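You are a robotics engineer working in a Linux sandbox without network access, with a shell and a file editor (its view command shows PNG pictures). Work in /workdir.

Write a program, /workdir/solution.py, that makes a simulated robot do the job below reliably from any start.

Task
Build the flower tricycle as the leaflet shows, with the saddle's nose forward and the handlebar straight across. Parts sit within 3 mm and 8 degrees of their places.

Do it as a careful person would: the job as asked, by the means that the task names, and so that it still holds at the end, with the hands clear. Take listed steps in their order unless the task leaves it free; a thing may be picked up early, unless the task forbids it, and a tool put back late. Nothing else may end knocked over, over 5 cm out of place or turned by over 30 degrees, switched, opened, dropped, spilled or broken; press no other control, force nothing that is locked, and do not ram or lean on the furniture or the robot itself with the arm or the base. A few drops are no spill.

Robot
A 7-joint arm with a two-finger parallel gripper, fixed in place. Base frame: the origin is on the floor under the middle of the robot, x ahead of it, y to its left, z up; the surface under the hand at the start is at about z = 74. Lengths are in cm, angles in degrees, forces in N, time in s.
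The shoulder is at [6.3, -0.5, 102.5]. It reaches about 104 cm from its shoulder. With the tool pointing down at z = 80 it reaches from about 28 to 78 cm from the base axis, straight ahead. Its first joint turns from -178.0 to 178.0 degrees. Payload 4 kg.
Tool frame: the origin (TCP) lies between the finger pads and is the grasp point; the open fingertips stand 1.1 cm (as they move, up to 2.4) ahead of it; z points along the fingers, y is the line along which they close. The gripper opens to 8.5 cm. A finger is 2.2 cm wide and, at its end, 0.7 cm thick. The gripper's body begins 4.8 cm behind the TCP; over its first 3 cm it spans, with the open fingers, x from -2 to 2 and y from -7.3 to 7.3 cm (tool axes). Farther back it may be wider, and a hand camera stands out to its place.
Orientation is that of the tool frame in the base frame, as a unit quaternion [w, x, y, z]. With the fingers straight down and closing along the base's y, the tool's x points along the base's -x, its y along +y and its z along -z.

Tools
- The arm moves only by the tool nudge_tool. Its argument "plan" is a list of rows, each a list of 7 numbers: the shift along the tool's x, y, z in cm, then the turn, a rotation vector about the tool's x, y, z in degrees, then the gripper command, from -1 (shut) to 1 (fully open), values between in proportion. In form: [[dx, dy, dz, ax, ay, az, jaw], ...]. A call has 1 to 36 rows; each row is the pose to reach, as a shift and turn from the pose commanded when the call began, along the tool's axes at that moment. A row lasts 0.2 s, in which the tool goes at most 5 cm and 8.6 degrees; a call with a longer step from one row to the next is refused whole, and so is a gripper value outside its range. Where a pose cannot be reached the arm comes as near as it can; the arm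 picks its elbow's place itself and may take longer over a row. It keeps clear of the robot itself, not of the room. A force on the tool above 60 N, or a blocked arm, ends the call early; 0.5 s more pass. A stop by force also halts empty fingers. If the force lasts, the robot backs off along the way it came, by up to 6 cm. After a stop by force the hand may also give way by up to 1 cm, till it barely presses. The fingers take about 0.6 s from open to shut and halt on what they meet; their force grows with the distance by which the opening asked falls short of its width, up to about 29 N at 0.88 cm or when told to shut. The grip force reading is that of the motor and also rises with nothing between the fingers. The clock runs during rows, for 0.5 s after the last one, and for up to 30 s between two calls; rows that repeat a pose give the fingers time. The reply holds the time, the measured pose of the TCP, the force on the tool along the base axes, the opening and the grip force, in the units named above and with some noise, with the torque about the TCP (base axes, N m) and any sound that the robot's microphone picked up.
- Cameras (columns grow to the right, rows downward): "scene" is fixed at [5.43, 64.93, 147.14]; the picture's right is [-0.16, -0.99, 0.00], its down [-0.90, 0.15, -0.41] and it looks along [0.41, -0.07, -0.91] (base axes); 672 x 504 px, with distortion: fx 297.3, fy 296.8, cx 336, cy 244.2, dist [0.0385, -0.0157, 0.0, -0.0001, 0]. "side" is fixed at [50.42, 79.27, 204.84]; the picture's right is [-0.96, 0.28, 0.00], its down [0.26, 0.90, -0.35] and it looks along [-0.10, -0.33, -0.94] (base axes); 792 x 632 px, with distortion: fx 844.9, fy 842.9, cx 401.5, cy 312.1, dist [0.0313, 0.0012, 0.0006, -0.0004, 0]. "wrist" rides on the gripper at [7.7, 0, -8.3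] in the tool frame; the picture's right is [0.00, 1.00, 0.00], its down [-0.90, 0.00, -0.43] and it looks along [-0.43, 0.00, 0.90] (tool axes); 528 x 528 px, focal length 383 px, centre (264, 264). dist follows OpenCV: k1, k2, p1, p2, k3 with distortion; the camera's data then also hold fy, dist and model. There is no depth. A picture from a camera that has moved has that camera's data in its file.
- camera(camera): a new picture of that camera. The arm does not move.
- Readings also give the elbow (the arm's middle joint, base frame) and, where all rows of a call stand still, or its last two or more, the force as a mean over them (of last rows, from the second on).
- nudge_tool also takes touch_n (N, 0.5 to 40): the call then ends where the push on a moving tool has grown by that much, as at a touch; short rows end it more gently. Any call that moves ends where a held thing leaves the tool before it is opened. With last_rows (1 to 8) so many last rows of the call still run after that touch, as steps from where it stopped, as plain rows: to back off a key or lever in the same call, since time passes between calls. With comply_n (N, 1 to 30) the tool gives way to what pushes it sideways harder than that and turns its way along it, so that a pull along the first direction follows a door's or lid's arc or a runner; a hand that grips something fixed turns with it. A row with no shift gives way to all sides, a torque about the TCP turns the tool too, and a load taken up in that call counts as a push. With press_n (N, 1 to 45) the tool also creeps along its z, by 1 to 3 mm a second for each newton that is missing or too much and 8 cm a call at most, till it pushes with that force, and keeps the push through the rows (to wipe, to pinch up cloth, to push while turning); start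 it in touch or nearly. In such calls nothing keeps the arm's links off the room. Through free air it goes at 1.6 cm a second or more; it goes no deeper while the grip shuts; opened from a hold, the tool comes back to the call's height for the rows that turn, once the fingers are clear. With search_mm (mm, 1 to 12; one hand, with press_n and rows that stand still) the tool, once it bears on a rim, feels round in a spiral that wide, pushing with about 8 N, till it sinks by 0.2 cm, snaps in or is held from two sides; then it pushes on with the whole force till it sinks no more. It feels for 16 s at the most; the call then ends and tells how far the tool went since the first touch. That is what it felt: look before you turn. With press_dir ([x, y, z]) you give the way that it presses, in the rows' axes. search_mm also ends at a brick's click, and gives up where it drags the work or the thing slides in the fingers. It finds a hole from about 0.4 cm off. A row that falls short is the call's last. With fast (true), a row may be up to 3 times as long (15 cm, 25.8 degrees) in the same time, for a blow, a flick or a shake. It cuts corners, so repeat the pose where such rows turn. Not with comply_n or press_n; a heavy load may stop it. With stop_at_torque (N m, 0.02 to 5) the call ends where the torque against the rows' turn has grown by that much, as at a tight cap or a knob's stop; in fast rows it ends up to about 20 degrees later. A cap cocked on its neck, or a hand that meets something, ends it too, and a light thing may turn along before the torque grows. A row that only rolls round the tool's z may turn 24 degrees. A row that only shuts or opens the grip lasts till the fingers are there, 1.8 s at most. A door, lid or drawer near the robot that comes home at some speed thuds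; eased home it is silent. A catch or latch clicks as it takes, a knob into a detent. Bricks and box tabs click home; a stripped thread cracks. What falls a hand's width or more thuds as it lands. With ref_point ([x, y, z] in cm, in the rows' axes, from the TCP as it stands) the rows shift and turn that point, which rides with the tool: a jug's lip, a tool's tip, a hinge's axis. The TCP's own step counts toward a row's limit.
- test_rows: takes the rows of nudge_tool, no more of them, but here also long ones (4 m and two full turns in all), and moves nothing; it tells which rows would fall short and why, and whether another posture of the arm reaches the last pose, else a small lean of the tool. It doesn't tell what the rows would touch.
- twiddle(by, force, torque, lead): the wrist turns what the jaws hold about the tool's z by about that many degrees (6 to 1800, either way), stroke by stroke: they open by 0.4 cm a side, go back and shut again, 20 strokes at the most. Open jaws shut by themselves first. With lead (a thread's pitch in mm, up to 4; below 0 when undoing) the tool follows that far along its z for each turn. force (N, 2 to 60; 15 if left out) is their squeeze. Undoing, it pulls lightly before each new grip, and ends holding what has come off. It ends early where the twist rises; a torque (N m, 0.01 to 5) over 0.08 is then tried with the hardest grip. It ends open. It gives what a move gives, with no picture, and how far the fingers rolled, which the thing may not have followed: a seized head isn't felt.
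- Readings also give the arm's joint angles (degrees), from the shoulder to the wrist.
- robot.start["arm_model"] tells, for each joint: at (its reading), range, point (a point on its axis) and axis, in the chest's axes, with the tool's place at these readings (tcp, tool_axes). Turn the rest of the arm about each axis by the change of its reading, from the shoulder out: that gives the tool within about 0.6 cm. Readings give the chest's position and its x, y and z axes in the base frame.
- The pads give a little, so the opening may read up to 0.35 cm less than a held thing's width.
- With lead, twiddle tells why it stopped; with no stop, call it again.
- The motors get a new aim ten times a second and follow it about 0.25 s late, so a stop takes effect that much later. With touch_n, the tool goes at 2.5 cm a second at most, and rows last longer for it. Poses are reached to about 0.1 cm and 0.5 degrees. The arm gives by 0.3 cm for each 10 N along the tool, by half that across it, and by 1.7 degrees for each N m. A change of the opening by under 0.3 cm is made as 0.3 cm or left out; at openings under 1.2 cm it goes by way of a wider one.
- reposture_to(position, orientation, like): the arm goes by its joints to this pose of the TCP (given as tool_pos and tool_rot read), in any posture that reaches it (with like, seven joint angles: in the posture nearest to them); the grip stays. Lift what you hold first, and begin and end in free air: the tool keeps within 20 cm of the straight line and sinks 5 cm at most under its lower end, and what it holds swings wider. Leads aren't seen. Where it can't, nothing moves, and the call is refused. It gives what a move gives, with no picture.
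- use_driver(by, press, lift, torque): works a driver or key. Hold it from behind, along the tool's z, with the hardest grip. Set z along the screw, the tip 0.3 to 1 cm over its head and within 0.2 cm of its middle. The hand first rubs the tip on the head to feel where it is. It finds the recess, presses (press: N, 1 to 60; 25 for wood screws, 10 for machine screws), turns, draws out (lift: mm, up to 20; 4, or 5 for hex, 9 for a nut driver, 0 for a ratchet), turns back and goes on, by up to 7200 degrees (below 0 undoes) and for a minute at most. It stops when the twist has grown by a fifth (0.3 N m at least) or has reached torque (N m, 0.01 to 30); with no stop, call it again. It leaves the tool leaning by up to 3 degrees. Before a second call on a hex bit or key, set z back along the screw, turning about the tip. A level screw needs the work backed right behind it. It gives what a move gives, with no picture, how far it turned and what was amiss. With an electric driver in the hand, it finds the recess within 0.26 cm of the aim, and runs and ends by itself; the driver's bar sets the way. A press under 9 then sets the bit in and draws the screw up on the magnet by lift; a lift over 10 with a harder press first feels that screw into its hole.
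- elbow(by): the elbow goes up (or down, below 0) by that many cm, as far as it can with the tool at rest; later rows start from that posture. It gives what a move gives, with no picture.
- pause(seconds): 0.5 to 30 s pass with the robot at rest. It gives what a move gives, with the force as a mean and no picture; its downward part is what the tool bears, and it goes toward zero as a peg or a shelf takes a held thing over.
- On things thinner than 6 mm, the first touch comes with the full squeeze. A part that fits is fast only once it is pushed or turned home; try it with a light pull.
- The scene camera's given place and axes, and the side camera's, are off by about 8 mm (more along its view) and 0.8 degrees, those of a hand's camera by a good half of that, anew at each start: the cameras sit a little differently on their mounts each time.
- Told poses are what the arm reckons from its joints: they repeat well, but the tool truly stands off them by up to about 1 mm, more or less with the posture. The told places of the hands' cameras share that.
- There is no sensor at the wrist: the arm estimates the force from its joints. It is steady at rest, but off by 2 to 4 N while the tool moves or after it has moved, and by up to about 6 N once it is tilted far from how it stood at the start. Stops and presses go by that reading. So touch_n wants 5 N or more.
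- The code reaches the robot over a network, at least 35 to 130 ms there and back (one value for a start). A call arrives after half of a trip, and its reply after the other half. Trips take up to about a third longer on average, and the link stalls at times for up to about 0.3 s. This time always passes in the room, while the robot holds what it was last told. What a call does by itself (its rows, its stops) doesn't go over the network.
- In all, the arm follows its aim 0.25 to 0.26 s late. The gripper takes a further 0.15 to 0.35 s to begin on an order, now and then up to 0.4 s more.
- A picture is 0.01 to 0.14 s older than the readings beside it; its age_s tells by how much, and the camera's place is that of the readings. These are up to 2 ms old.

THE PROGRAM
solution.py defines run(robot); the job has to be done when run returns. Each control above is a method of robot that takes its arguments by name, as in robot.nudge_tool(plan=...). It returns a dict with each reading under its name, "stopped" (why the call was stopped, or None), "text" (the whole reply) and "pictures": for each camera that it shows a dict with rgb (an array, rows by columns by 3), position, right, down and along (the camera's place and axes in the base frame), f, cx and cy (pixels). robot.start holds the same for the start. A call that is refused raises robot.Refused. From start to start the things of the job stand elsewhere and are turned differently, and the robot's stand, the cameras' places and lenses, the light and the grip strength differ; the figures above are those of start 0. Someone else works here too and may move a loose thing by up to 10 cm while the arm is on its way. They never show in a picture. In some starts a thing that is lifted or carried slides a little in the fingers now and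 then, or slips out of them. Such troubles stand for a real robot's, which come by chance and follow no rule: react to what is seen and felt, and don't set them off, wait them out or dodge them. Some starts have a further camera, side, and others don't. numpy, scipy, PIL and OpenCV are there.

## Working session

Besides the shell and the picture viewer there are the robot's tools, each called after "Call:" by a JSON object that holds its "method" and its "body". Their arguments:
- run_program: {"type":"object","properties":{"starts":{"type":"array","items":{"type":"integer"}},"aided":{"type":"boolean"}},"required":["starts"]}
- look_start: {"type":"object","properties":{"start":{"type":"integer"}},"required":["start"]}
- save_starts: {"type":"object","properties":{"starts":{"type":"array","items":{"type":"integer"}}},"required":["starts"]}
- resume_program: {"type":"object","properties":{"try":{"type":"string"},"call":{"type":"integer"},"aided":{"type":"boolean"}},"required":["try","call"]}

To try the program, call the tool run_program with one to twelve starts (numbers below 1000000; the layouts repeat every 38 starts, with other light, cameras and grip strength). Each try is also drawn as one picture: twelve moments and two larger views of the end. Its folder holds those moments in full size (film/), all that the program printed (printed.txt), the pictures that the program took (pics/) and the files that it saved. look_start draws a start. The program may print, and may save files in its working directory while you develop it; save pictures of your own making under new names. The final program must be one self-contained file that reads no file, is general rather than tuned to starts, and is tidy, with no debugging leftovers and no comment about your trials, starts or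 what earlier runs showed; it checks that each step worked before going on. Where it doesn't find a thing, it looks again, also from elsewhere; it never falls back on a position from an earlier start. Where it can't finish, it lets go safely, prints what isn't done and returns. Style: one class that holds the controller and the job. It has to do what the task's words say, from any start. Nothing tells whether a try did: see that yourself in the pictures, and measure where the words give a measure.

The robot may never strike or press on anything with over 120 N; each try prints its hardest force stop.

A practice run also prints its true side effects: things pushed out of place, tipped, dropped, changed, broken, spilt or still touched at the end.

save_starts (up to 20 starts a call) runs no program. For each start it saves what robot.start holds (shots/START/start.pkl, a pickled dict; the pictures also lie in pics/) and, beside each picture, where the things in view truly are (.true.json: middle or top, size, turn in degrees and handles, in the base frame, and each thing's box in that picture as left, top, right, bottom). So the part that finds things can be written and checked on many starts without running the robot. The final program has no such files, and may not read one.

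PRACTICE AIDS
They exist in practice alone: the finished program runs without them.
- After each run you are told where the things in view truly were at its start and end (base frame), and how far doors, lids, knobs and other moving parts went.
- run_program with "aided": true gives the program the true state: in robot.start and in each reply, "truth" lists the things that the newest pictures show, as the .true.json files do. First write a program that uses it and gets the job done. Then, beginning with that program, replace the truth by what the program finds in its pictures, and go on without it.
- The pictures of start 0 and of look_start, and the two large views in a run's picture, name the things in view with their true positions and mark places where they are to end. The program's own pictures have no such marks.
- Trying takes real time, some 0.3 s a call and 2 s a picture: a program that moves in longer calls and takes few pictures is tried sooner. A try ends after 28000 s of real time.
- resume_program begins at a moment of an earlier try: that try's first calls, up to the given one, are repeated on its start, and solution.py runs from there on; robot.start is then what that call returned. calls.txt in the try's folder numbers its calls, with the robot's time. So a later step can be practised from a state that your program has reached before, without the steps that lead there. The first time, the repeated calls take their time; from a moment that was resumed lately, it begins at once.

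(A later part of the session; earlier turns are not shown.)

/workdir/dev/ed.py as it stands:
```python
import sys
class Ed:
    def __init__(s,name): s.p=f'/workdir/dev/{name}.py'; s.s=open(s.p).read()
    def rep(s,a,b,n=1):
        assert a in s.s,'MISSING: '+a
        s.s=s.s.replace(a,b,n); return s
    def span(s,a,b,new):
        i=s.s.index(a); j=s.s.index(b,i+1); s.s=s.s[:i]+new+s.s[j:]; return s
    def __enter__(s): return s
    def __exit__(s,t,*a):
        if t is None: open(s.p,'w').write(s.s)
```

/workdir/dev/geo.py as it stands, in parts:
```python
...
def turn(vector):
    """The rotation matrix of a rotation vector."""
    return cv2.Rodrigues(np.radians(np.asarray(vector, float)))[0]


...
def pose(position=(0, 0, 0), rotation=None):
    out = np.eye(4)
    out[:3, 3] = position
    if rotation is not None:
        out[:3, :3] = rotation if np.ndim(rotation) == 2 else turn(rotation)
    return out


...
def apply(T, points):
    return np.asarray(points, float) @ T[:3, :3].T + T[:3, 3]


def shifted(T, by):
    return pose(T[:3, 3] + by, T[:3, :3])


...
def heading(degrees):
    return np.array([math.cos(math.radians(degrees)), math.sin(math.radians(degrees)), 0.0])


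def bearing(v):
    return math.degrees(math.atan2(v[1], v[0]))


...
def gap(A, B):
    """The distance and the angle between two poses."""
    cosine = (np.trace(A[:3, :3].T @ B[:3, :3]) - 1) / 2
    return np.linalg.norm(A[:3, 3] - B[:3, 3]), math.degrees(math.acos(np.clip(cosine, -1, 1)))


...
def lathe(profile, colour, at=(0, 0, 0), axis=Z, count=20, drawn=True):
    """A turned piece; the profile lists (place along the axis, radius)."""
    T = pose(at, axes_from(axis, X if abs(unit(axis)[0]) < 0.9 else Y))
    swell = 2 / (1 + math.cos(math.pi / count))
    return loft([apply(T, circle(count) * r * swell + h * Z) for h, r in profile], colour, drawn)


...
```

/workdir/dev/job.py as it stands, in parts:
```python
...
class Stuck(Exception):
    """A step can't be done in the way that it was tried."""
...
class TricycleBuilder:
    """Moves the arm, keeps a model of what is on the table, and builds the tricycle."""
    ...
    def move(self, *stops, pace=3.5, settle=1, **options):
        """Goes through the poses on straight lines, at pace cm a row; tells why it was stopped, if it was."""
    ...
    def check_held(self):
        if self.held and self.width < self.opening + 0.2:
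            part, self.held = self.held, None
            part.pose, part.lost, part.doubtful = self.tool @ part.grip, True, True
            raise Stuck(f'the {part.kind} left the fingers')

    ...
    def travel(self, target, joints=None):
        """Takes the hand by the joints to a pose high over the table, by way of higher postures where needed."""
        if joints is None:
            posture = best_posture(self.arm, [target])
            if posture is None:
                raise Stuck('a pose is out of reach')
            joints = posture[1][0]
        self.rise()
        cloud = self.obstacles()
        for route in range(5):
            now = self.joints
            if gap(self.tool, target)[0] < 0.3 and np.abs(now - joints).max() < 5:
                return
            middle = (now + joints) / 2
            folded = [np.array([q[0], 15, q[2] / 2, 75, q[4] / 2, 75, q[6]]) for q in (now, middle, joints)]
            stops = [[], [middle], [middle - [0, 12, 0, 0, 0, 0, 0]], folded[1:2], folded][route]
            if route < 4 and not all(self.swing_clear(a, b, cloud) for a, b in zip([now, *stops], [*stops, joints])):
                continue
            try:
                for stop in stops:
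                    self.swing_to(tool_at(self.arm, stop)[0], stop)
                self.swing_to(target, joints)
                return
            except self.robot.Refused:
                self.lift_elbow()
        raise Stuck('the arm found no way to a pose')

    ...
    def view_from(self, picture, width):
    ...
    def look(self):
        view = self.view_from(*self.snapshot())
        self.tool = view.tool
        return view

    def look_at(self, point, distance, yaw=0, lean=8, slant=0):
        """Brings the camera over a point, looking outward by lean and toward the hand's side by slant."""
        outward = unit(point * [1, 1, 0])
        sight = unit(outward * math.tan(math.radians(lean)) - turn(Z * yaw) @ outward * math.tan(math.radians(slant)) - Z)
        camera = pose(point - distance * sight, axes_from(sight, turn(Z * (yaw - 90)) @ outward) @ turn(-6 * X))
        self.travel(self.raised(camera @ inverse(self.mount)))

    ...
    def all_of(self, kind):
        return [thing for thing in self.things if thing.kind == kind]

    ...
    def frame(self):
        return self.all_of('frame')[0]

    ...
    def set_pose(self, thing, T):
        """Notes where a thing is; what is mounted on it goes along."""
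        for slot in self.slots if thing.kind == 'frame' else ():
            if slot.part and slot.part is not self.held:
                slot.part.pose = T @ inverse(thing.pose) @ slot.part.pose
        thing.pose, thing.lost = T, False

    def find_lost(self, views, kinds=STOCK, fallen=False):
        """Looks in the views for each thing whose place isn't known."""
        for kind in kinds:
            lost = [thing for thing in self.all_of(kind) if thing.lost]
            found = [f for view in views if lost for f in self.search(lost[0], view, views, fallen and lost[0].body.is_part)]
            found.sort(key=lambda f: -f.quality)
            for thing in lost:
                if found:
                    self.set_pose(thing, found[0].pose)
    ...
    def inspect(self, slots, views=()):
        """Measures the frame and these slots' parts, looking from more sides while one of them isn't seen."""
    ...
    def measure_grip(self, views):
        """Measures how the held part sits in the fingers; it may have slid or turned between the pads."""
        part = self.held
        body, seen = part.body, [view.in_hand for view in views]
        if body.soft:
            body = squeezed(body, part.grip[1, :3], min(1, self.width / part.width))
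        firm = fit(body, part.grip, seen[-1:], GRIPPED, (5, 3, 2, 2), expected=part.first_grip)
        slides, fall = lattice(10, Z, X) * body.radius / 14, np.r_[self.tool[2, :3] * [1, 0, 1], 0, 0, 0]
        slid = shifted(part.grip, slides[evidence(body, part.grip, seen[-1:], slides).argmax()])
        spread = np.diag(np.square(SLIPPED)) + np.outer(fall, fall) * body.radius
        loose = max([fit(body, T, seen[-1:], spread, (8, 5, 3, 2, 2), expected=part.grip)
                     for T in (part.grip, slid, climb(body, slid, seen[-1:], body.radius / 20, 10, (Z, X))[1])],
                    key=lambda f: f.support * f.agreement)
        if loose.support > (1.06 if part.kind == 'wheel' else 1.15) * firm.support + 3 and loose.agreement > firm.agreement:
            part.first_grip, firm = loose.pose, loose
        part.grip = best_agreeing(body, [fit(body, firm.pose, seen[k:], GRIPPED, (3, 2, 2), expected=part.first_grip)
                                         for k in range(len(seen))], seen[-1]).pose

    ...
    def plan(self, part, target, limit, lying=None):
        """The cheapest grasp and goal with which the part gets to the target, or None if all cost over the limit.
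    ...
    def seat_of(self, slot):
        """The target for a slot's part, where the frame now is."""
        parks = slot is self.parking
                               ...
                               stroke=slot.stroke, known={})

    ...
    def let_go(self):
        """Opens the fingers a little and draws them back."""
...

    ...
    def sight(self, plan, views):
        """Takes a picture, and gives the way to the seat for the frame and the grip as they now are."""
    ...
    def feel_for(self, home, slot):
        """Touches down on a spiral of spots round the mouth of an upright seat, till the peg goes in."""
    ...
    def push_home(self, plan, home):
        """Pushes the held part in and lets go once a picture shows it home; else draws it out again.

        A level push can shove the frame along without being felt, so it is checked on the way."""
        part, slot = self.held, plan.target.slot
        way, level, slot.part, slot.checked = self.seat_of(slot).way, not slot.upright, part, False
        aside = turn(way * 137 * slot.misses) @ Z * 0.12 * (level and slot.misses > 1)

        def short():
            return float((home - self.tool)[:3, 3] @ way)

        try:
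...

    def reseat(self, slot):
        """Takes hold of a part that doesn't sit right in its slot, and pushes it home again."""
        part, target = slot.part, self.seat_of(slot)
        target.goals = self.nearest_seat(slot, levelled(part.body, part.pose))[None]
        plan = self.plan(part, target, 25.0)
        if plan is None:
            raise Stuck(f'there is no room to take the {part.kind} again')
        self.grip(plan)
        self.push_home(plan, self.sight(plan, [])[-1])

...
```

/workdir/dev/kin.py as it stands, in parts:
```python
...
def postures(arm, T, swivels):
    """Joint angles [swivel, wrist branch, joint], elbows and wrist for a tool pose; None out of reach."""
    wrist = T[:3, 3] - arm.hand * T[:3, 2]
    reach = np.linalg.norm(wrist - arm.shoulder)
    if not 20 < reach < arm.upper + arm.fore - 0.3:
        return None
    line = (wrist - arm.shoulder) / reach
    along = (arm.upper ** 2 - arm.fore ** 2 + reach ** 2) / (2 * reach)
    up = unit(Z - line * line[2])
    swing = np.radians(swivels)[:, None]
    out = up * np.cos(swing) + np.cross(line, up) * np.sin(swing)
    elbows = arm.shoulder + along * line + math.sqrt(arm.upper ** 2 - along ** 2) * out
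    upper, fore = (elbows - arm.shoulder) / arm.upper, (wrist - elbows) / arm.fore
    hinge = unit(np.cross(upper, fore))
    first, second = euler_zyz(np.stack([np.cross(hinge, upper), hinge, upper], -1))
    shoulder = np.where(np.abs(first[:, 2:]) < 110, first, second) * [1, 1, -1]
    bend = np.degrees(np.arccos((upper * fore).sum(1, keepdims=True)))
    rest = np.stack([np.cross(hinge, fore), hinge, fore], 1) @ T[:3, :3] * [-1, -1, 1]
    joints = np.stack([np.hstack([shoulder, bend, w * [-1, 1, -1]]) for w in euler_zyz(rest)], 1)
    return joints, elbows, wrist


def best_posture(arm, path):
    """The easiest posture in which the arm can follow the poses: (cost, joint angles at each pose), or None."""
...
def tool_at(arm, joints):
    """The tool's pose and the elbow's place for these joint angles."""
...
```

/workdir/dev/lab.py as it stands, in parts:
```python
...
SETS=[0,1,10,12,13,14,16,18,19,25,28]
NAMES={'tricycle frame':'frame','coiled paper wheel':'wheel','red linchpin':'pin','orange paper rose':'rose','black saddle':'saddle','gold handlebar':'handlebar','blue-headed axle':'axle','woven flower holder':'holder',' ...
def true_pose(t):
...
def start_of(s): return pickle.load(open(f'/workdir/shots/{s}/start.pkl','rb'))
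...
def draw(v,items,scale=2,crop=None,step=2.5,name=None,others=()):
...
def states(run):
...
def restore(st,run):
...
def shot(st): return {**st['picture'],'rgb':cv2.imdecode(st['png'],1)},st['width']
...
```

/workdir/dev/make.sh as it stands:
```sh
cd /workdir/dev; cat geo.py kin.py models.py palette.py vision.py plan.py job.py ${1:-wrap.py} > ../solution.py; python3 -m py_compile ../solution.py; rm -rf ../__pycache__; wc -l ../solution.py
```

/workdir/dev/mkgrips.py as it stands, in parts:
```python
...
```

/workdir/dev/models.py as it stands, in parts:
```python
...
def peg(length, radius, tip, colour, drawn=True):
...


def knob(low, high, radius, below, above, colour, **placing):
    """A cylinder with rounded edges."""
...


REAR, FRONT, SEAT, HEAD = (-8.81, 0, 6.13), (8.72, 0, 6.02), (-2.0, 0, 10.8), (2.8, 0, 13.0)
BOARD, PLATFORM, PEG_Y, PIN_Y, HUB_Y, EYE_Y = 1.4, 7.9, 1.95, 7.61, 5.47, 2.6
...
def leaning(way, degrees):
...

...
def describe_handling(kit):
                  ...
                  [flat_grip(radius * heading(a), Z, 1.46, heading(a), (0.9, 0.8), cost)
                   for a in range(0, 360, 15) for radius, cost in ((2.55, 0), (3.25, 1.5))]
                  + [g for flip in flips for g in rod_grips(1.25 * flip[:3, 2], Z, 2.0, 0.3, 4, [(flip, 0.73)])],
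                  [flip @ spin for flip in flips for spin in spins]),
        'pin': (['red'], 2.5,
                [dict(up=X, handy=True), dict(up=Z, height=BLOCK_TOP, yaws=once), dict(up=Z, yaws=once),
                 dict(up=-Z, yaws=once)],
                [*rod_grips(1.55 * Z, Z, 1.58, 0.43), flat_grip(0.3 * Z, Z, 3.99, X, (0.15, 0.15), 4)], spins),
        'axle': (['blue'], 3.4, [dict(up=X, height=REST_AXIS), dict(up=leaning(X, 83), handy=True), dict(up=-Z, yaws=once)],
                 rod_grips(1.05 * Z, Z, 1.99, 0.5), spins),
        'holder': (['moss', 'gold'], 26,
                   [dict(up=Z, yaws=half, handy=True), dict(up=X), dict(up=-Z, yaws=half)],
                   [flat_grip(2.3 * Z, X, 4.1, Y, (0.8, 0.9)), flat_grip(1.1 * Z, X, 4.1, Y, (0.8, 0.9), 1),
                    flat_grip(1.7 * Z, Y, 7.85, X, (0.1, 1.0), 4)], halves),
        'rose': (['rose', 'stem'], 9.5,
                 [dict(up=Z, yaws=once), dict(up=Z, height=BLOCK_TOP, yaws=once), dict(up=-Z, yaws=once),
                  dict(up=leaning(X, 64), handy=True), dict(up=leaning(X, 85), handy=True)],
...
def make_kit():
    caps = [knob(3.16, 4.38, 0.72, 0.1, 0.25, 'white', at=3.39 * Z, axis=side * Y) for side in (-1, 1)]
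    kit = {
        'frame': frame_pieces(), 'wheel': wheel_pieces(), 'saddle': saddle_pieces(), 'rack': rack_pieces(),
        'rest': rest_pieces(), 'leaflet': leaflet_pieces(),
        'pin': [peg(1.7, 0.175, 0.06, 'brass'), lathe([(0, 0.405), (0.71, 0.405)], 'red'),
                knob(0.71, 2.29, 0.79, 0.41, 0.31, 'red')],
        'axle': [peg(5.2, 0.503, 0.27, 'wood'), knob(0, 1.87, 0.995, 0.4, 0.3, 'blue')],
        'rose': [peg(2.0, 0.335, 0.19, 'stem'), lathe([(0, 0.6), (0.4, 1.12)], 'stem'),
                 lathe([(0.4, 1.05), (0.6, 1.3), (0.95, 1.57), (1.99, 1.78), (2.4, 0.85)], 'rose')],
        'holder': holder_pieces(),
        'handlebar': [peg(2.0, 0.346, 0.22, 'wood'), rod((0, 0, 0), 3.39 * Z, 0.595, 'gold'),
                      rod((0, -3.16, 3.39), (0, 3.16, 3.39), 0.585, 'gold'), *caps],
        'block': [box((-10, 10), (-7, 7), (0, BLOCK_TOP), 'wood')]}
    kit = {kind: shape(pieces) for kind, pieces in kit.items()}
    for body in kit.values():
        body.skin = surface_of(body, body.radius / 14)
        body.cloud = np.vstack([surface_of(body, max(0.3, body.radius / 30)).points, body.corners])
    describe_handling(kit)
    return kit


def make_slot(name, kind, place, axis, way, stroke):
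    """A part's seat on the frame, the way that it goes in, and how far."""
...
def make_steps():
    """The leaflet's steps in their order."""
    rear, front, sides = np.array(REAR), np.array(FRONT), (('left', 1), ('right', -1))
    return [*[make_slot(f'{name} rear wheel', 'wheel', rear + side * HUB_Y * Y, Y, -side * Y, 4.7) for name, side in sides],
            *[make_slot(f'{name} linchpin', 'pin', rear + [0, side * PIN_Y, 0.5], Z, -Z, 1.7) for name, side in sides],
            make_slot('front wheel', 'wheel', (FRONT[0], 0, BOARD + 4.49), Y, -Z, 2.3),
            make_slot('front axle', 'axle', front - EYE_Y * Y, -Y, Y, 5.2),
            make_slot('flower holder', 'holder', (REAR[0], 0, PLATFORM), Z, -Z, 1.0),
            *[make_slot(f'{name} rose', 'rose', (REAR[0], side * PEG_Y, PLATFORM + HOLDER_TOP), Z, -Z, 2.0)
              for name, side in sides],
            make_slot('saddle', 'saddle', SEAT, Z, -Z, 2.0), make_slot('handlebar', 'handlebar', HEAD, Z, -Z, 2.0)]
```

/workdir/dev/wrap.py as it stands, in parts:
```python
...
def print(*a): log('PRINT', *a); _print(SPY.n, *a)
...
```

```bash
cd /workdir; sh dev/L 023_start59 330 410 170 | grep -E "saddle|PLAN|ELBOW"; for r in 55 59 60 61; do grep -E "ELBOW|REFUSED" runs/023_start$r/log.txt | cut -c1-100; grep MOUNTED runs/023_start$r/log.txt | tail -11 | sed -E 's/.*MOUNTED (.*) [0-9] (True|False) (\[[^]]*\]) err (\[[^]]*\]).*/\1 \3 \4/' | tr '\n' ';' | sed 's/ rear wheel/RW/g; s/ linchpin/P/g'; echo; done
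```

```text
332 locate saddle 1 moved [-0.08,-0.01,0.0,-0.01,0.04,-0.48] err [-0.1,0.0,0.01] tilt 90/90
334 locate saddle 2 moved [-0.02,-0.0,0.02,-0.05,-0.04,0.08] err [-0.12,0.0,0.03] tilt 90/90
342 ELBOW 4.7 [ 45. -6. 118.] -> [ 43. 5. 122.]
344 grip saddle [0.02,-0.02,-0.0,-0.05,-0.21,-0.37] err [-0.18,0.08,0.16] tilt 1/0
346 grip saddle [0.01,0.0,-0.01,-0.04,0.05,-0.01] err [-0.15,0.15,0.09] tilt 0/1
348 grip saddle [0.01,-0.0,-0.01,0.01,0.08,-0.0] err [-0.18,0.13,0.17] tilt 0/1
351 grip saddle [-0.0,-0.0,0.02,-0.55,0.44,-0.08] err [-0.15,0.18,0.15] tilt 1/1
354 PLAN saddle to saddle cost 1.2 w 3.05 0 0 cpu 1
368 grip saddle [0.01,-0.01,0.01,0.1,-0.18,2.17] err [-0.13,0.1,0.19] tilt 0/2
370 grip saddle [-0.0,-0.01,0.01,0.38,0.05,0.16] err [-0.05,0.1,0.14] tilt 0/1
372 grip saddle [-0.22,0.01,0.28,2.3,2.02,0.0] err [-0.28,-0.0,-0.11] tilt 3/2
375 grip saddle [0.01,0.02,0.01,-1.06,0.5,0.16] err [-0.32,-0.04,-0.11] tilt 1/4
377 grip saddle [0.01,0.01,0.02,-0.51,0.57,-0.03] err [-0.29,0.04,-0.13] tilt 1/4
380 MOUNTED saddle 1 True [0.04,-0.02,0.05,5.48] err [-0.01,0.1,0.14] tilt 2/0
380 PLAN handlebar to handlebar cost 1.1 w 1.18 8 8 cpu 0
408 MOUNTED saddle 2 True [-0.06,0.03,0.18,4.61] err [-0.03,-0.02,0.26] tilt 2/0
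105 263 ELBOW 4.5 [ 47.   3. 113.] -> [ 44.  11. 117.]
382 764 ELBOW 4.3 [ 36.   8. 131.] -> [ 28.  16. 135.]
leftRW [-0.02,0.0,-0.03,0.24] [0.04,0.03,0.04];rightRW [-0.01,0.02,-0.07,0.21] [0.08,-0.06,-0.01];leftP [-0.05,-0.01,0.06,1.69] [0.13,0.0,0.13];rightP [-0.02,-0.0,0.34,0.64] [0.17,-0.09,0.4];front wheel [-0.01,0.09,0.02,0.68] [0.09,-0.07,-0.02];front axle [-0.0,-0.03,0.01,0.33] [0.08,0.0,0.1];flower holder [0.07,-0.0,-0.03,1.87] [0.11,-0.01,0.0];left rose [-0.02,-0.01,0.07,1.43] [0.08,-0.0,0.1];right rose [-0.01,-0.04,-0.11,1.27] [0.11,-0.09,-0.07];saddle [-0.05,0.01,-0.03,1.33] [0.08,-0.05,-0.04];handlebar [0.02,0.02,0.04,0.78] [0.11,-0.04,-0.01];
5 18 REFUSED reposture_to it found no way there; nothing moved
88 237 ELBOW 3.4 [ 39. -11. 126.] -> [ 38.  -1. 129.]
91 243 ELBOW 3.2 [ 43.  -7. 122.] -> [ 41.   3. 125.]
159 366 ELBOW 3.8 [ 38.  14. 126.] -> [ 31.  20. 129.]
163 376 ELBOW 6.1 [ 43. -11. 119.] -> [ 42.   2. 125.]
342 686 ELBOW 4.7 [ 45.  -6. 118.] -> [ 43.   5. 122.]
leftRW [0.02,-0.02,0.04,0.4] [0.04,-0.02,0.17];rightRW [0.03,0.12,0.04,0.66] [-0.06,0.07,0.21];leftP [-0.08,-0.01,0.1,3.07] [-0.07,-0.03,0.22];rightP [0.03,0.01,-0.21,1.03] [-0.02,-0.06,-0.04];front wheel [-0.09,0.05,0.17,1.07] [-0.04,-0.08,0.22];front axle [-0.05,-0.06,0.01,1.22] [-0.03,0.15,0.19];flower holder [-0.01,0.06,0.28,0.97] [-0.02,0.0,0.39];left rose [0.02,-0.01,0.07,1.53] [-0.01,-0.02,0.18];right rose [-0.01,0.06,0.11,2.25] [-0.01,-0.05,0.24];saddle [-0.06,0.03,0.18,4.61] [-0.03,-0.02,0.26];handlebar [0.0,0.0,0.21,1.46] [-0.05,0.02,0.26];
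86 225 ELBOW 4.5 [ 44.  -6. 121.] -> [ 42.   3. 125.]
206 449 ELBOW 3.5 [ 31.   9. 135.] -> [ 23.  14. 138.]
341 702 ELBOW 5.3 [ 44.  -7. 120.] -> [ 42.   1. 124.]
leftRW [-0.01,-0.02,-0.02,0.64] [-0.1,-0.02,0.11];rightRW [-0.0,-0.0,-0.08,0.36] [-0.1,0.0,0.04];leftP [0.07,-0.01,-0.1,2.9] [-0.08,-0.06,0.02];rightP [-0.06,-0.0,-0.08,2.75] [-0.1,0.04,0.04];front wheel [0.03,0.07,0.04,0.24] [-0.01,0.02,0.01];front axle [0.02,-0.17,-0.01,0.55] [-0.13,-0.01,0.1];flower holder [-0.0,0.01,-0.03,0.67] [-0.13,0.0,0.06];left rose [-0.02,-0.05,-0.25,1.06] [-0.06,0.03,-0.16];right rose [-0.02,-0.02,-0.07,0.91] [-0.12,-0.01,0.02];saddle [-0.03,-0.04,-0.0,0.64] [-0.05,0.05,0.03];handlebar [0.02,0.01,0.04,0.77] [-0.04,0.02,0.01];
94 263 ELBOW 5.3 [ 37. -11. 128.] -> [ 35.   1. 133.]
97 270 ELBOW 4.5 [ 43.  -4. 122.] -> [ 40.   7. 126.]
145 355 ELBOW 3.4 [ 31.  -8. 135.] -> [ 29.   1. 138.]
148 362 ELBOW 4.1 [ 39.  -7. 128.] -> [ 36.   4. 131.]
152 370 ELBOW 5.5 [ 45.  -5. 117.] -> [ 43.   6. 122.]
319 661 ELBOW 4.4 [ 39.  -3. 128.] -> [ 35.   7. 132.]
370 744 ELBOW 4.3 [ 35.   3. 133.] -> [ 29.  11. 136.]
leftRW [-0.01,-0.07,-0.06,0.11] [0.02,-0.06,0.01];rightRW [0.0,-0.03,-0.04,0.28] [0.04,0.02,-0.0];leftP [0.01,-0.02,-0.42,0.74] [-0.04,-0.07,-0.34];rightP [-0.06,-0.02,-0.07,3.17] [0.05,-0.02,-0.04];front wheel [-0.02,0.04,0.07,0.1] [-0.01,-0.03,0.03];front axle [-0.0,-0.04,0.02,0.36] [-0.1,-0.04,0.09];flower holder [0.08,-0.06,0.0,1.17] [0.05,-0.06,0.03];left rose [-0.01,-0.04,-0.09,2.05] [0.02,-0.07,-0.06];right rose [0.02,0.03,-0.04,1.29] [0.02,-0.11,-0.02];saddle [-0.02,-0.05,-0.08,1.86] [-0.01,-0.07,-0.1];handlebar [0.04,-0.02,0.04,1.44] [0.05,0.05,-0.02];
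```

```bash
cd /workdir; export OMP_NUM_THREADS=1 OPENBLAS_NUM_THREADS=1; cat > /tmp/t.py <<'E'
exec(open('/workdir/dev/lab.py').read())
run='023_start59'; S=states(run); ims=[]
for st,nx in zip(S,S[1:]):
    if 352<st['n']<383:
        b=restore(st,run); v=b.view_from(*shot(st)); b=restore(nx,run); p=b.all_of('saddle')[0]
        held=st['held'] is not None
        T=v.tool@p.grip if held else p.pose
        tr=[t for t in st['truth'] if 'saddle' in t['name']]
        print(st['n'],held,'est yaw %.1f'%bearing(T[:3,0]),'true',tr and (tr[0]['yaw'],tr[0]['tilt']),'frame %.1f'%bearing(b.frame.pose[:3,0]), 'w',st['width'])
        if st['n'] in(363,368,372,375,377,380):
            w=SimpleNamespace(**{**vars(v),'blockers':v.blockers[:1]}); ims.append(draw(w,[(p.body,T)],scale=2,crop=250,step=4,name=str(st['n'])))
while len(ims)%3: ims.append(ims[0]*0)
cv2.imwrite('/tmp/v.png',np.vstack([np.hstack(ims[i:i+3]) for i in range(0,len(ims),3)]))
E
python3 /tmp/t.py; sh dev/L 023_start59 371 380 150
```

```text
354 False est yaw 63.8 true (64.0, 0) frame 19.0 w 5.2
359 False est yaw 64.7 true (64.0, 0) frame 19.0 w 8.52
361 False est yaw 64.4 true (64.0, 0) frame 19.0 w 4.11
363 False est yaw 65.2 true (64.0, 0) frame 19.0 w 4.11
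368 True est yaw 17.1 true (17.0, 2) frame 19.0 w 3.13
370 True est yaw 18.8 true (19.0, 1) frame 19.0 w 3.13
372 True est yaw 18.7 true (19.0, 2) frame 19.0 w 3.13
375 True est yaw 19.1 true (19.0, 4) frame 18.9 w 3.13
377 True est yaw 18.9 true (19.0, 4) frame 19.0 w 3.13
380 False est yaw 13.9 true (14.0, 0) frame 19.0 w 3.96
371 nud 4 [36.95,31.48,89.69] F[0.7,-0.7,0.9] w 3.13 30.2 
372 locate frame 3 moved [-0.0,-0.0,0.0,-0.01,0.03,-0.02] err [-0.07,0.06,0.11] tilt 0/0
372 grip saddle [-0.22,0.01,0.28,2.3,2.02,0.0] err [-0.28,-0.0,-0.11] tilt 3/2
373 nud 2 [37.2,31.79,90.05] F[1.3,-1.0,0.6] w 3.13 30.1 
374 nud 10 {'touch_n': 8} [37.14,31.85,88.04] F[0.7,-0.2,-1.1] w 3.13 30.5 stopped in row 9: TOUCH
375 locate frame 1 moved [0.01,-0.01,-0.01,-0.06,0.12,-0.05] err [-0.06,0.06,0.1] tilt 0/0
375 grip saddle [0.01,0.02,0.01,-1.06,0.5,0.16] err [-0.32,-0.04,-0.11] tilt 1/4
376 nud 4 {'touch_n': 8} [37.2,31.82,88.07] F[-0.6,-0.7,0.4] w 3.13 30.3 stopped in row 4: TOUCH
377 locate frame 1 moved [-0.0,-0.01,0.01,0.0,-0.0,0.08] err [-0.06,0.05,0.1] tilt 0/0
377 grip saddle [0.01,0.01,0.02,-0.51,0.57,-0.03] err [-0.29,0.04,-0.13] tilt 1/4
378 nud 3 [37.2,31.82,88.07] F[0.4,-0.8,1.0] w 3.96 0.1 
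379 nud 6 [37.36,32.1,93.06] F[0.6,-1.4,-0.4] w 3.96 0.0 
380 locate frame 1 moved [-0.01,-0.01,0.01,0.03,-0.05,0.01] err [-0.07,0.03,0.11] tilt 0/0
380 MOUNTED saddle 1 True [0.04,-0.02,0.05,5.48] err [-0.01,0.1,0.14] tilt 2/0
380 PLAN handlebar to handlebar cost 1.1 w 1.18 8 8 cpu 0
```

View /tmp/v.png

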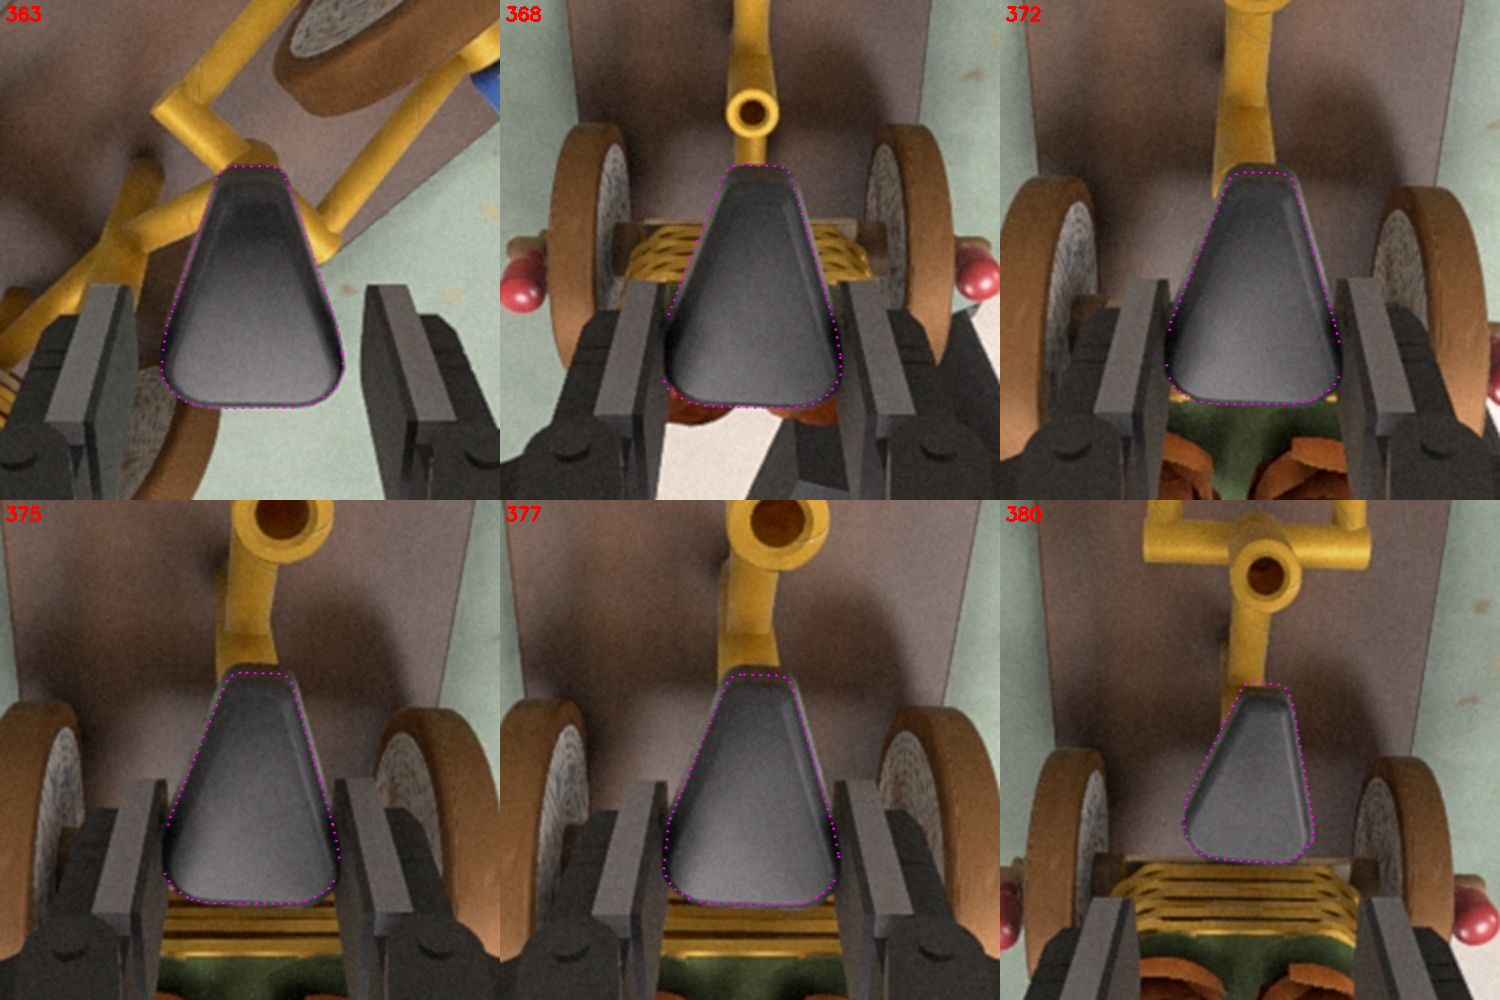

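```bash
cd /workdir/dev; python3 - <<'E'
from ed import Ed
with Ed('models') as e:
    e.rep("""'axle': [peg(5.2, 0.503, 0.27, 'wood'), knob(0, 1.87, 0.995, 0.4, 0.3, 'blue')],""",
          """'axle': [lathe([(-5.12, 0.27), (-4.77, 0.497), (0, 0.497)], 'wood'), knob(0, 1.87, 0.976, 0.44, 0.24, 'blue')],""")
    e.rep("leaning(X, 83)","leaning(X, 84.7)")
    e.rep("""make_slot('front axle', 'axle', front - EYE_Y * Y, -Y, Y, 5.2),""","""make_slot('front axle', 'axle', (FRONT[0], -EYE_Y, BOARD + 4.54), -Y, Y, 5.2),""")
    e.rep("""    rear, front, sides = np.array(REAR), np.array(FRONT), (('left', 1), ('right', -1))""","""    rear, sides = np.array(REAR), (('left', 1), ('right', -1))""")
with Ed('kin') as e:
    e.rep("""    shoulder = np.where(np.abs(first[:, 2:]) < 110, first, second) * [1, 1, -1]
""","""    wound = np.abs(second[:, :1] + second[:, 2:]) > 180
    shoulder = np.where((np.abs(first[:, 2:]) < 110) | wound, first, second) * [1, 1, -1]
""")
with Ed('job') as e:
    e.rep("""            folded = [np.array([q[0], 15, q[2] / 2, 75, q[4] / 2, 75, q[6]]) for q in (now, middle, joints)]
""","""            folded = [np.array([bearing(tool_at(self.arm, q)[0][:3, 3] - self.arm.shoulder), 15, 0, 75, q[4] / 2, 75, q[6]])
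                      for q in (now, middle, joints)]
""")
    e.rep("""        thing.pose, thing.lost = T, False

""","""        thing.pose, thing.lost = T, False
        self.orient_rest()

    def orient_rest(self):
        \"\"\"The rest's outline is the same from both ends; the axle that lies on it tells which is which.\"\"\"
        rest, axle = self.all_of('rest')[0], self.all_of('axle')[0]
        if not (rest.lost or axle.lost) and gap(rest.pose, axle.pose)[0] < 3.5 and rest.pose[:3, 0] @ axle.pose[:3, 2] < 0:
            rest.pose = rest.pose @ pose(rotation=180 * Z)

""")
    e.rep("""        if loose.support > (1.06 if part.kind == 'wheel' else 1.15) * firm.support + 3 and""",
          """        if loose.support > (1.06 if part.kind == 'wheel' else 1.22) * firm.support + 3 and""")
    e.span("""        A level push can shove the frame along""","""    def reseat""","""        A level push can shove the frame along without being felt, so it is checked on the way. What jams near the
        end of one is let go, so that it settles in its holes and can be taken anew.\"\"\"
        part, slot = self.held, plan.target.slot
        way, level, slot.part, slot.checked = self.seat_of(slot).way, not slot.upright, part, False
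        aside = turn(way * 137 * slot.misses) @ Z * 0.12 * (level and slot.misses > 1)

        def short():
            return float((home - self.tool)[:3, 3] @ way)

        try:
            for left in [slot.stroke - 1.7] * (level and short() > 3) + [0] * (2 - level):
                self.move(shifted(home, way * ((0.05 if level else 0.25) - left) + aside * bool(left)), pace=0.3, touch_n=8)
                if slot.misses and not level and short() > slot.stroke - 0.4:
                    self.feel_for(home, slot)
                self.check_held()
                home = self.sight(plan, [])[-1]
                if short() < 0.2 or short() > left + 0.6:
                    break
            if short() > (2.0 if level else 0.45) or gap(shifted(self.tool, way * short()), home)[0] > 0.6:
                slot.misses, part.misses = slot.misses + 1, part.misses + 1
                raise Stuck(f'the {part.kind} did not go in')
        except Stuck:
            if self.held:
                slot.part = None
                self.move(shifted(self.aim, -way * max(slot.stroke + 0.8 + level - short(), 0.5)), pace=0.8)
            raise
        self.let_go()
        self.inspect([slot], [self.look()])

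""")
E
cd ..; export OMP_NUM_THREADS=1 OPENBLAS_NUM_THREADS=1; python3 - <<'E'
exec(open('/workdir/dev/lab.py').read())
b=TricycleBuilder(SimpleNamespace(start=start_of(16))); print(b.arm.limits.tolist())
b.rise=lambda:None
def tr(T,j=None):
    q=best_posture(b.arm,[T]); print(T[:3,3].round(),q and (round(q[0],1),q[1][0].round()))
b.travel=tr
for a in range(-60,140,13): print(a,end=' '); b.look_at(heading(a)*66+Z*74,56,lean=16)
for a in range(20,140,13): print(a,end=' '); b.look_at(heading(a)*50+Z*74,56,lean=8)
E
python3 dev/mkgrips.py $(ls runs | grep -E "^0(19|22|23)" | grep -v start54) 021_start15 | head -1 >/dev/null; python3 dev/t17.py saddle,axle,pin,handlebar,holder,rose 30 1
```

```text
[[-175.0, 175.0], [-126.0, 126.0], [-175.0, 175.0], [2.0, 145.0], [-175.0, 175.0], [-117.0, 117.0], [-175.0, 175.0]]
-60 [ 25. -43. 117.] (np.float64(0.1), array([-70.,  -4.,  -0.,  99.,  -8.,  50.,  14.]))
-47 [ 34. -36. 117.] (np.float64(0.2), array([ -4.,  -8.,  45., 100.,   5.,  50.,   1.]))
-34 [ 41. -27. 117.] (np.float64(0.1), array([  4.,  -9.,  38., 101.,   7.,  50.,  -2.]))
-21 [ 46. -18. 117.] (np.float64(0.1), array([ 16., -10.,  34., 102.,   8.,  51.,  -5.]))
-8 [ 49.  -7. 117.] (np.float64(0.1), array([ 30., -10.,  32., 103.,  11.,  51.,  -9.]))
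5 [ 49.   4. 117.] (np.float64(0.0), array([  6.,  -8.,  -0., 103.,   1.,  50.,  -2.]))
18 [ 47.  15. 117.] (np.float64(0.0), array([ 22.,  -8.,  -0., 102.,   3.,  50.,  -5.]))
31 [ 42.  25. 117.] (np.float64(0.0), array([ 38.,  -7.,  -0., 101.,   5.,  50.,  -9.]))
44 [ 35.  34. 117.] (np.float64(0.0), array([ 53.,  -6.,  -0., 100.,   7.,  50., -11.]))
57 [ 27.  41. 117.] (np.float64(0.1), array([128.,  -7.,  52.,  99.,  20.,  52., -24.]))
70 [ 17.  46. 117.] (np.float64(0.5), array([ -12.,   13., -108.,   97.,   31.,   56.,  -34.]))
83 [  6.  49. 117.] (np.float64(2.2), array([  15.,   19., -103.,   95.,   41.,   61.,  -42.]))
96 [ -5.  49. 117.] (np.float64(5.5), array([  39.,   31., -108.,   94.,   57.,   73.,  -53.]))
109 [-16.  46. 117.] None
122 [-26.  42. 117.] (np.float64(9.7), array([-170.,   37.,  108.,   90.,  -57.,   72.,   38.]))
135 [-35.  35. 117.] (np.float64(3.3), array([-156.,   26.,   93.,   89.,  -41.,   60.,   28.]))
20 [ 37.  13. 119.] (np.float64(0.0), array([ 26., -16.,  -0., 101.,   3.,  68.,  -7.]))
33 [ 33.  21. 119.] (np.float64(0.0), array([ 42., -15.,  -0., 100.,   5.,  68., -10.]))
46 [ 27.  28. 119.] (np.float64(0.0), array([ 58., -14.,  -0.,  99.,   6.,  68., -13.]))
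59 [ 20.  34. 119.] (np.float64(0.5), array([101., -13.,  20.,  98.,  15.,  69., -23.]))
72 [ 12.  37. 119.] None
85 [  3.  39. 119.] None
98 [ -5.  39. 119.] None
111 [-14.  37. 119.] None
124 [-22.  33. 119.] None
137 [-29.  27. 119.] None
saddle still: tip [0.01 0.03 0.04] | slid: tip [0.11 0.21 0.41 0.92] deg [ 0.9  4.  13.4] bad 25/90 t 0.12
axle still: tip [0.03 0.06 0.65] | slid: tip [0.16 0.32 0.45 1.18] deg [ 1.1  4.4 12.6] bad 35/90 t 0.09
pin still: tip [0.01 0.03 0.04] | slid: tip [0.13 0.2  0.35 0.68] deg [ 1.4  5.  10.8] bad 24/90 t 0.09
handlebar still: tip [0.01 0.02 0.03] | slid: tip [0.14 0.21 0.32 0.83] deg [0.6 2.4 6.7] bad 24/90 t 0.09
holder still: tip [0.01 0.02 0.03] | slid: tip [0.03 0.06 0.1  0.18] deg [0.2 0.7 1.6] bad 0/90 t 0.13
rose still: tip [0.01 0.02 0.04] | slid: tip [0.07 0.15 0.32 0.67] deg [0.3 4.8 9.1] bad 14/90 t 0.13
```

```bash
cd /workdir/dev; python3 - <<'E'
from ed import Ed
with Ed('kin') as e:
    e.rep("""(np.abs(q[..., 4]).max(0) / 120) ** 2
""","""(np.abs(q[..., 4]).max(0) / 120) ** 2
    cost += (np.abs(q[..., 2]).max(0) / 150) ** 2
""")
with Ed('job') as e:
    e.rep("""            for k in range(int(sense < 0), 4):
                try:
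                    self.look_at(heading(first + sense * 27 * k) * radius + Z * self.table, 56, lean=lean)
""","""            for way in [first + sense * 27 * k for k in range(int(sense < 0), 4) if first + sense * 27 * k < BY_THE_MAST]:
                try:
                    self.look_at(heading(way) * radius + Z * self.table, 56, lean=lean)
""")
    e.rep("""CARRYING = 3.5""","""BY_THE_MAST = 76  # the bearing from which on a raised arm has to bend round the robot's mast
CARRYING = 3.5""")
    e.rep("(1.06 if part.kind == 'wheel' else 1.22)","(1.06 if part.kind == 'wheel' else MARGIN)")
with Ed('t17') as e:
    e.rep("return np.linalg.norm(apply(g,tip)-apply(good,tip)),","return np.linalg.norm(np.cross(apply(g,tip)-apply(good,tip),good[:3,2])),")
    e.rep("kinds=sys.argv","MARGIN=float(os.environ.get('M',1.15)); kinds=sys.argv")
    e.rep("p.grip=p.first_grip=good; b.measure_grip([v])","if o['st']['n']>262 and o['run']=='023_start58' or o['run']=='023_start55' and kind=='axle': continue\n        p.grip=p.first_grip=good; b.measure_grip([v])")
E
cd ..; export OMP_NUM_THREADS=1 OPENBLAS_NUM_THREADS=1; for M in 1.05 1.15; do (M=$M python3 dev/t17.py saddle,axle,pin,handlebar,rose 60 1 > /tmp/m$M.txt &) ; done; sleep 135; M=1.22 python3 dev/t17.py saddle,axle,pin,handlebar,rose 60 1 > /tmp/m1.22.txt; tail /tmp/m1.*.txt
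```

```text
==> /tmp/m1.05.txt <==
saddle still: tip [0.01 0.03 0.78] | slid: tip [0.07 0.15 0.27 0.76] deg [ 0.7  3.1 13.4] bad 24/180 t 0.11
axle still: tip [0.02 0.05 0.45] | slid: tip [0.07 0.19 0.26 1.46] deg [0.7 2.  7.2] bad 21/87 t 0.05
pin still: tip [0.01 0.04 0.12] | slid: tip [0.07 0.12 0.18 0.43] deg [ 1.4  4.2 11.1] bad 14/180 t 0.09
handlebar still: tip [0.01 0.08 0.31] | slid: tip [0.06 0.11 0.15 0.33] deg [0.3 1.4 3.4] bad 9/144 t 0.10
rose still: tip [0.01 0.03 0.16] | slid: tip [0.06 0.11 0.18 0.94] deg [0.3 2.1 6.6] bad 16/180 t 0.13

==> /tmp/m1.15.txt <==
saddle still: tip [0.01 0.03 0.05] | slid: tip [0.09 0.16 0.29 0.79] deg [ 0.9  3.8 14.1] bad 28/180 t 0.11
axle still: tip [0.02 0.05 0.05] | slid: tip [0.08 0.22 0.31 1.46] deg [0.8 3.3 7.2] bad 25/87 t 0.05
pin still: tip [0.01 0.03 0.07] | slid: tip [0.07 0.12 0.2  0.43] deg [ 2.   4.9 11.1] bad 17/180 t 0.09
handlebar still: tip [0.01 0.02 0.03] | slid: tip [0.08 0.13 0.23 0.54] deg [0.4 2.1 6.7] bad 19/144 t 0.09
rose still: tip [0.01 0.02 0.05] | slid: tip [0.07 0.11 0.2  0.94] deg [0.3 2.1 6.6] bad 17/180 t 0.13

==> /tmp/m1.22.txt <==
saddle still: tip [0.01 0.03 0.05] | slid: tip [0.09 0.17 0.31 0.79] deg [ 1.   4.3 14.1] bad 31/180 t 0.10
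axle still: tip [0.02 0.05 0.05] | slid: tip [0.1  0.23 0.42 1.46] deg [0.9 4.1 7.2] bad 29/87 t 0.05
pin still: tip [0.01 0.03 0.07] | slid: tip [0.07 0.12 0.2  0.43] deg [ 2.   5.1 11.1] bad 17/180 t 0.08
handlebar still: tip [0.01 0.02 0.03] | slid: tip [0.08 0.13 0.23 0.54] deg [0.4 2.4 6.7] bad 20/144 t 0.09
rose still: tip [0.01 0.02 0.05] | slid: tip [0.07 0.11 0.2  0.94] deg [0.3 2.1 6.6] bad 17/180 t 0.13
```

```bash
cd /workdir/dev; python3 - <<'E'
from ed import Ed
with Ed('job') as e:
    e.rep("else MARGIN)","else 1.18)")
E
cd ..; sh dev/make.sh
```

```text
2230 ../solution.py
```

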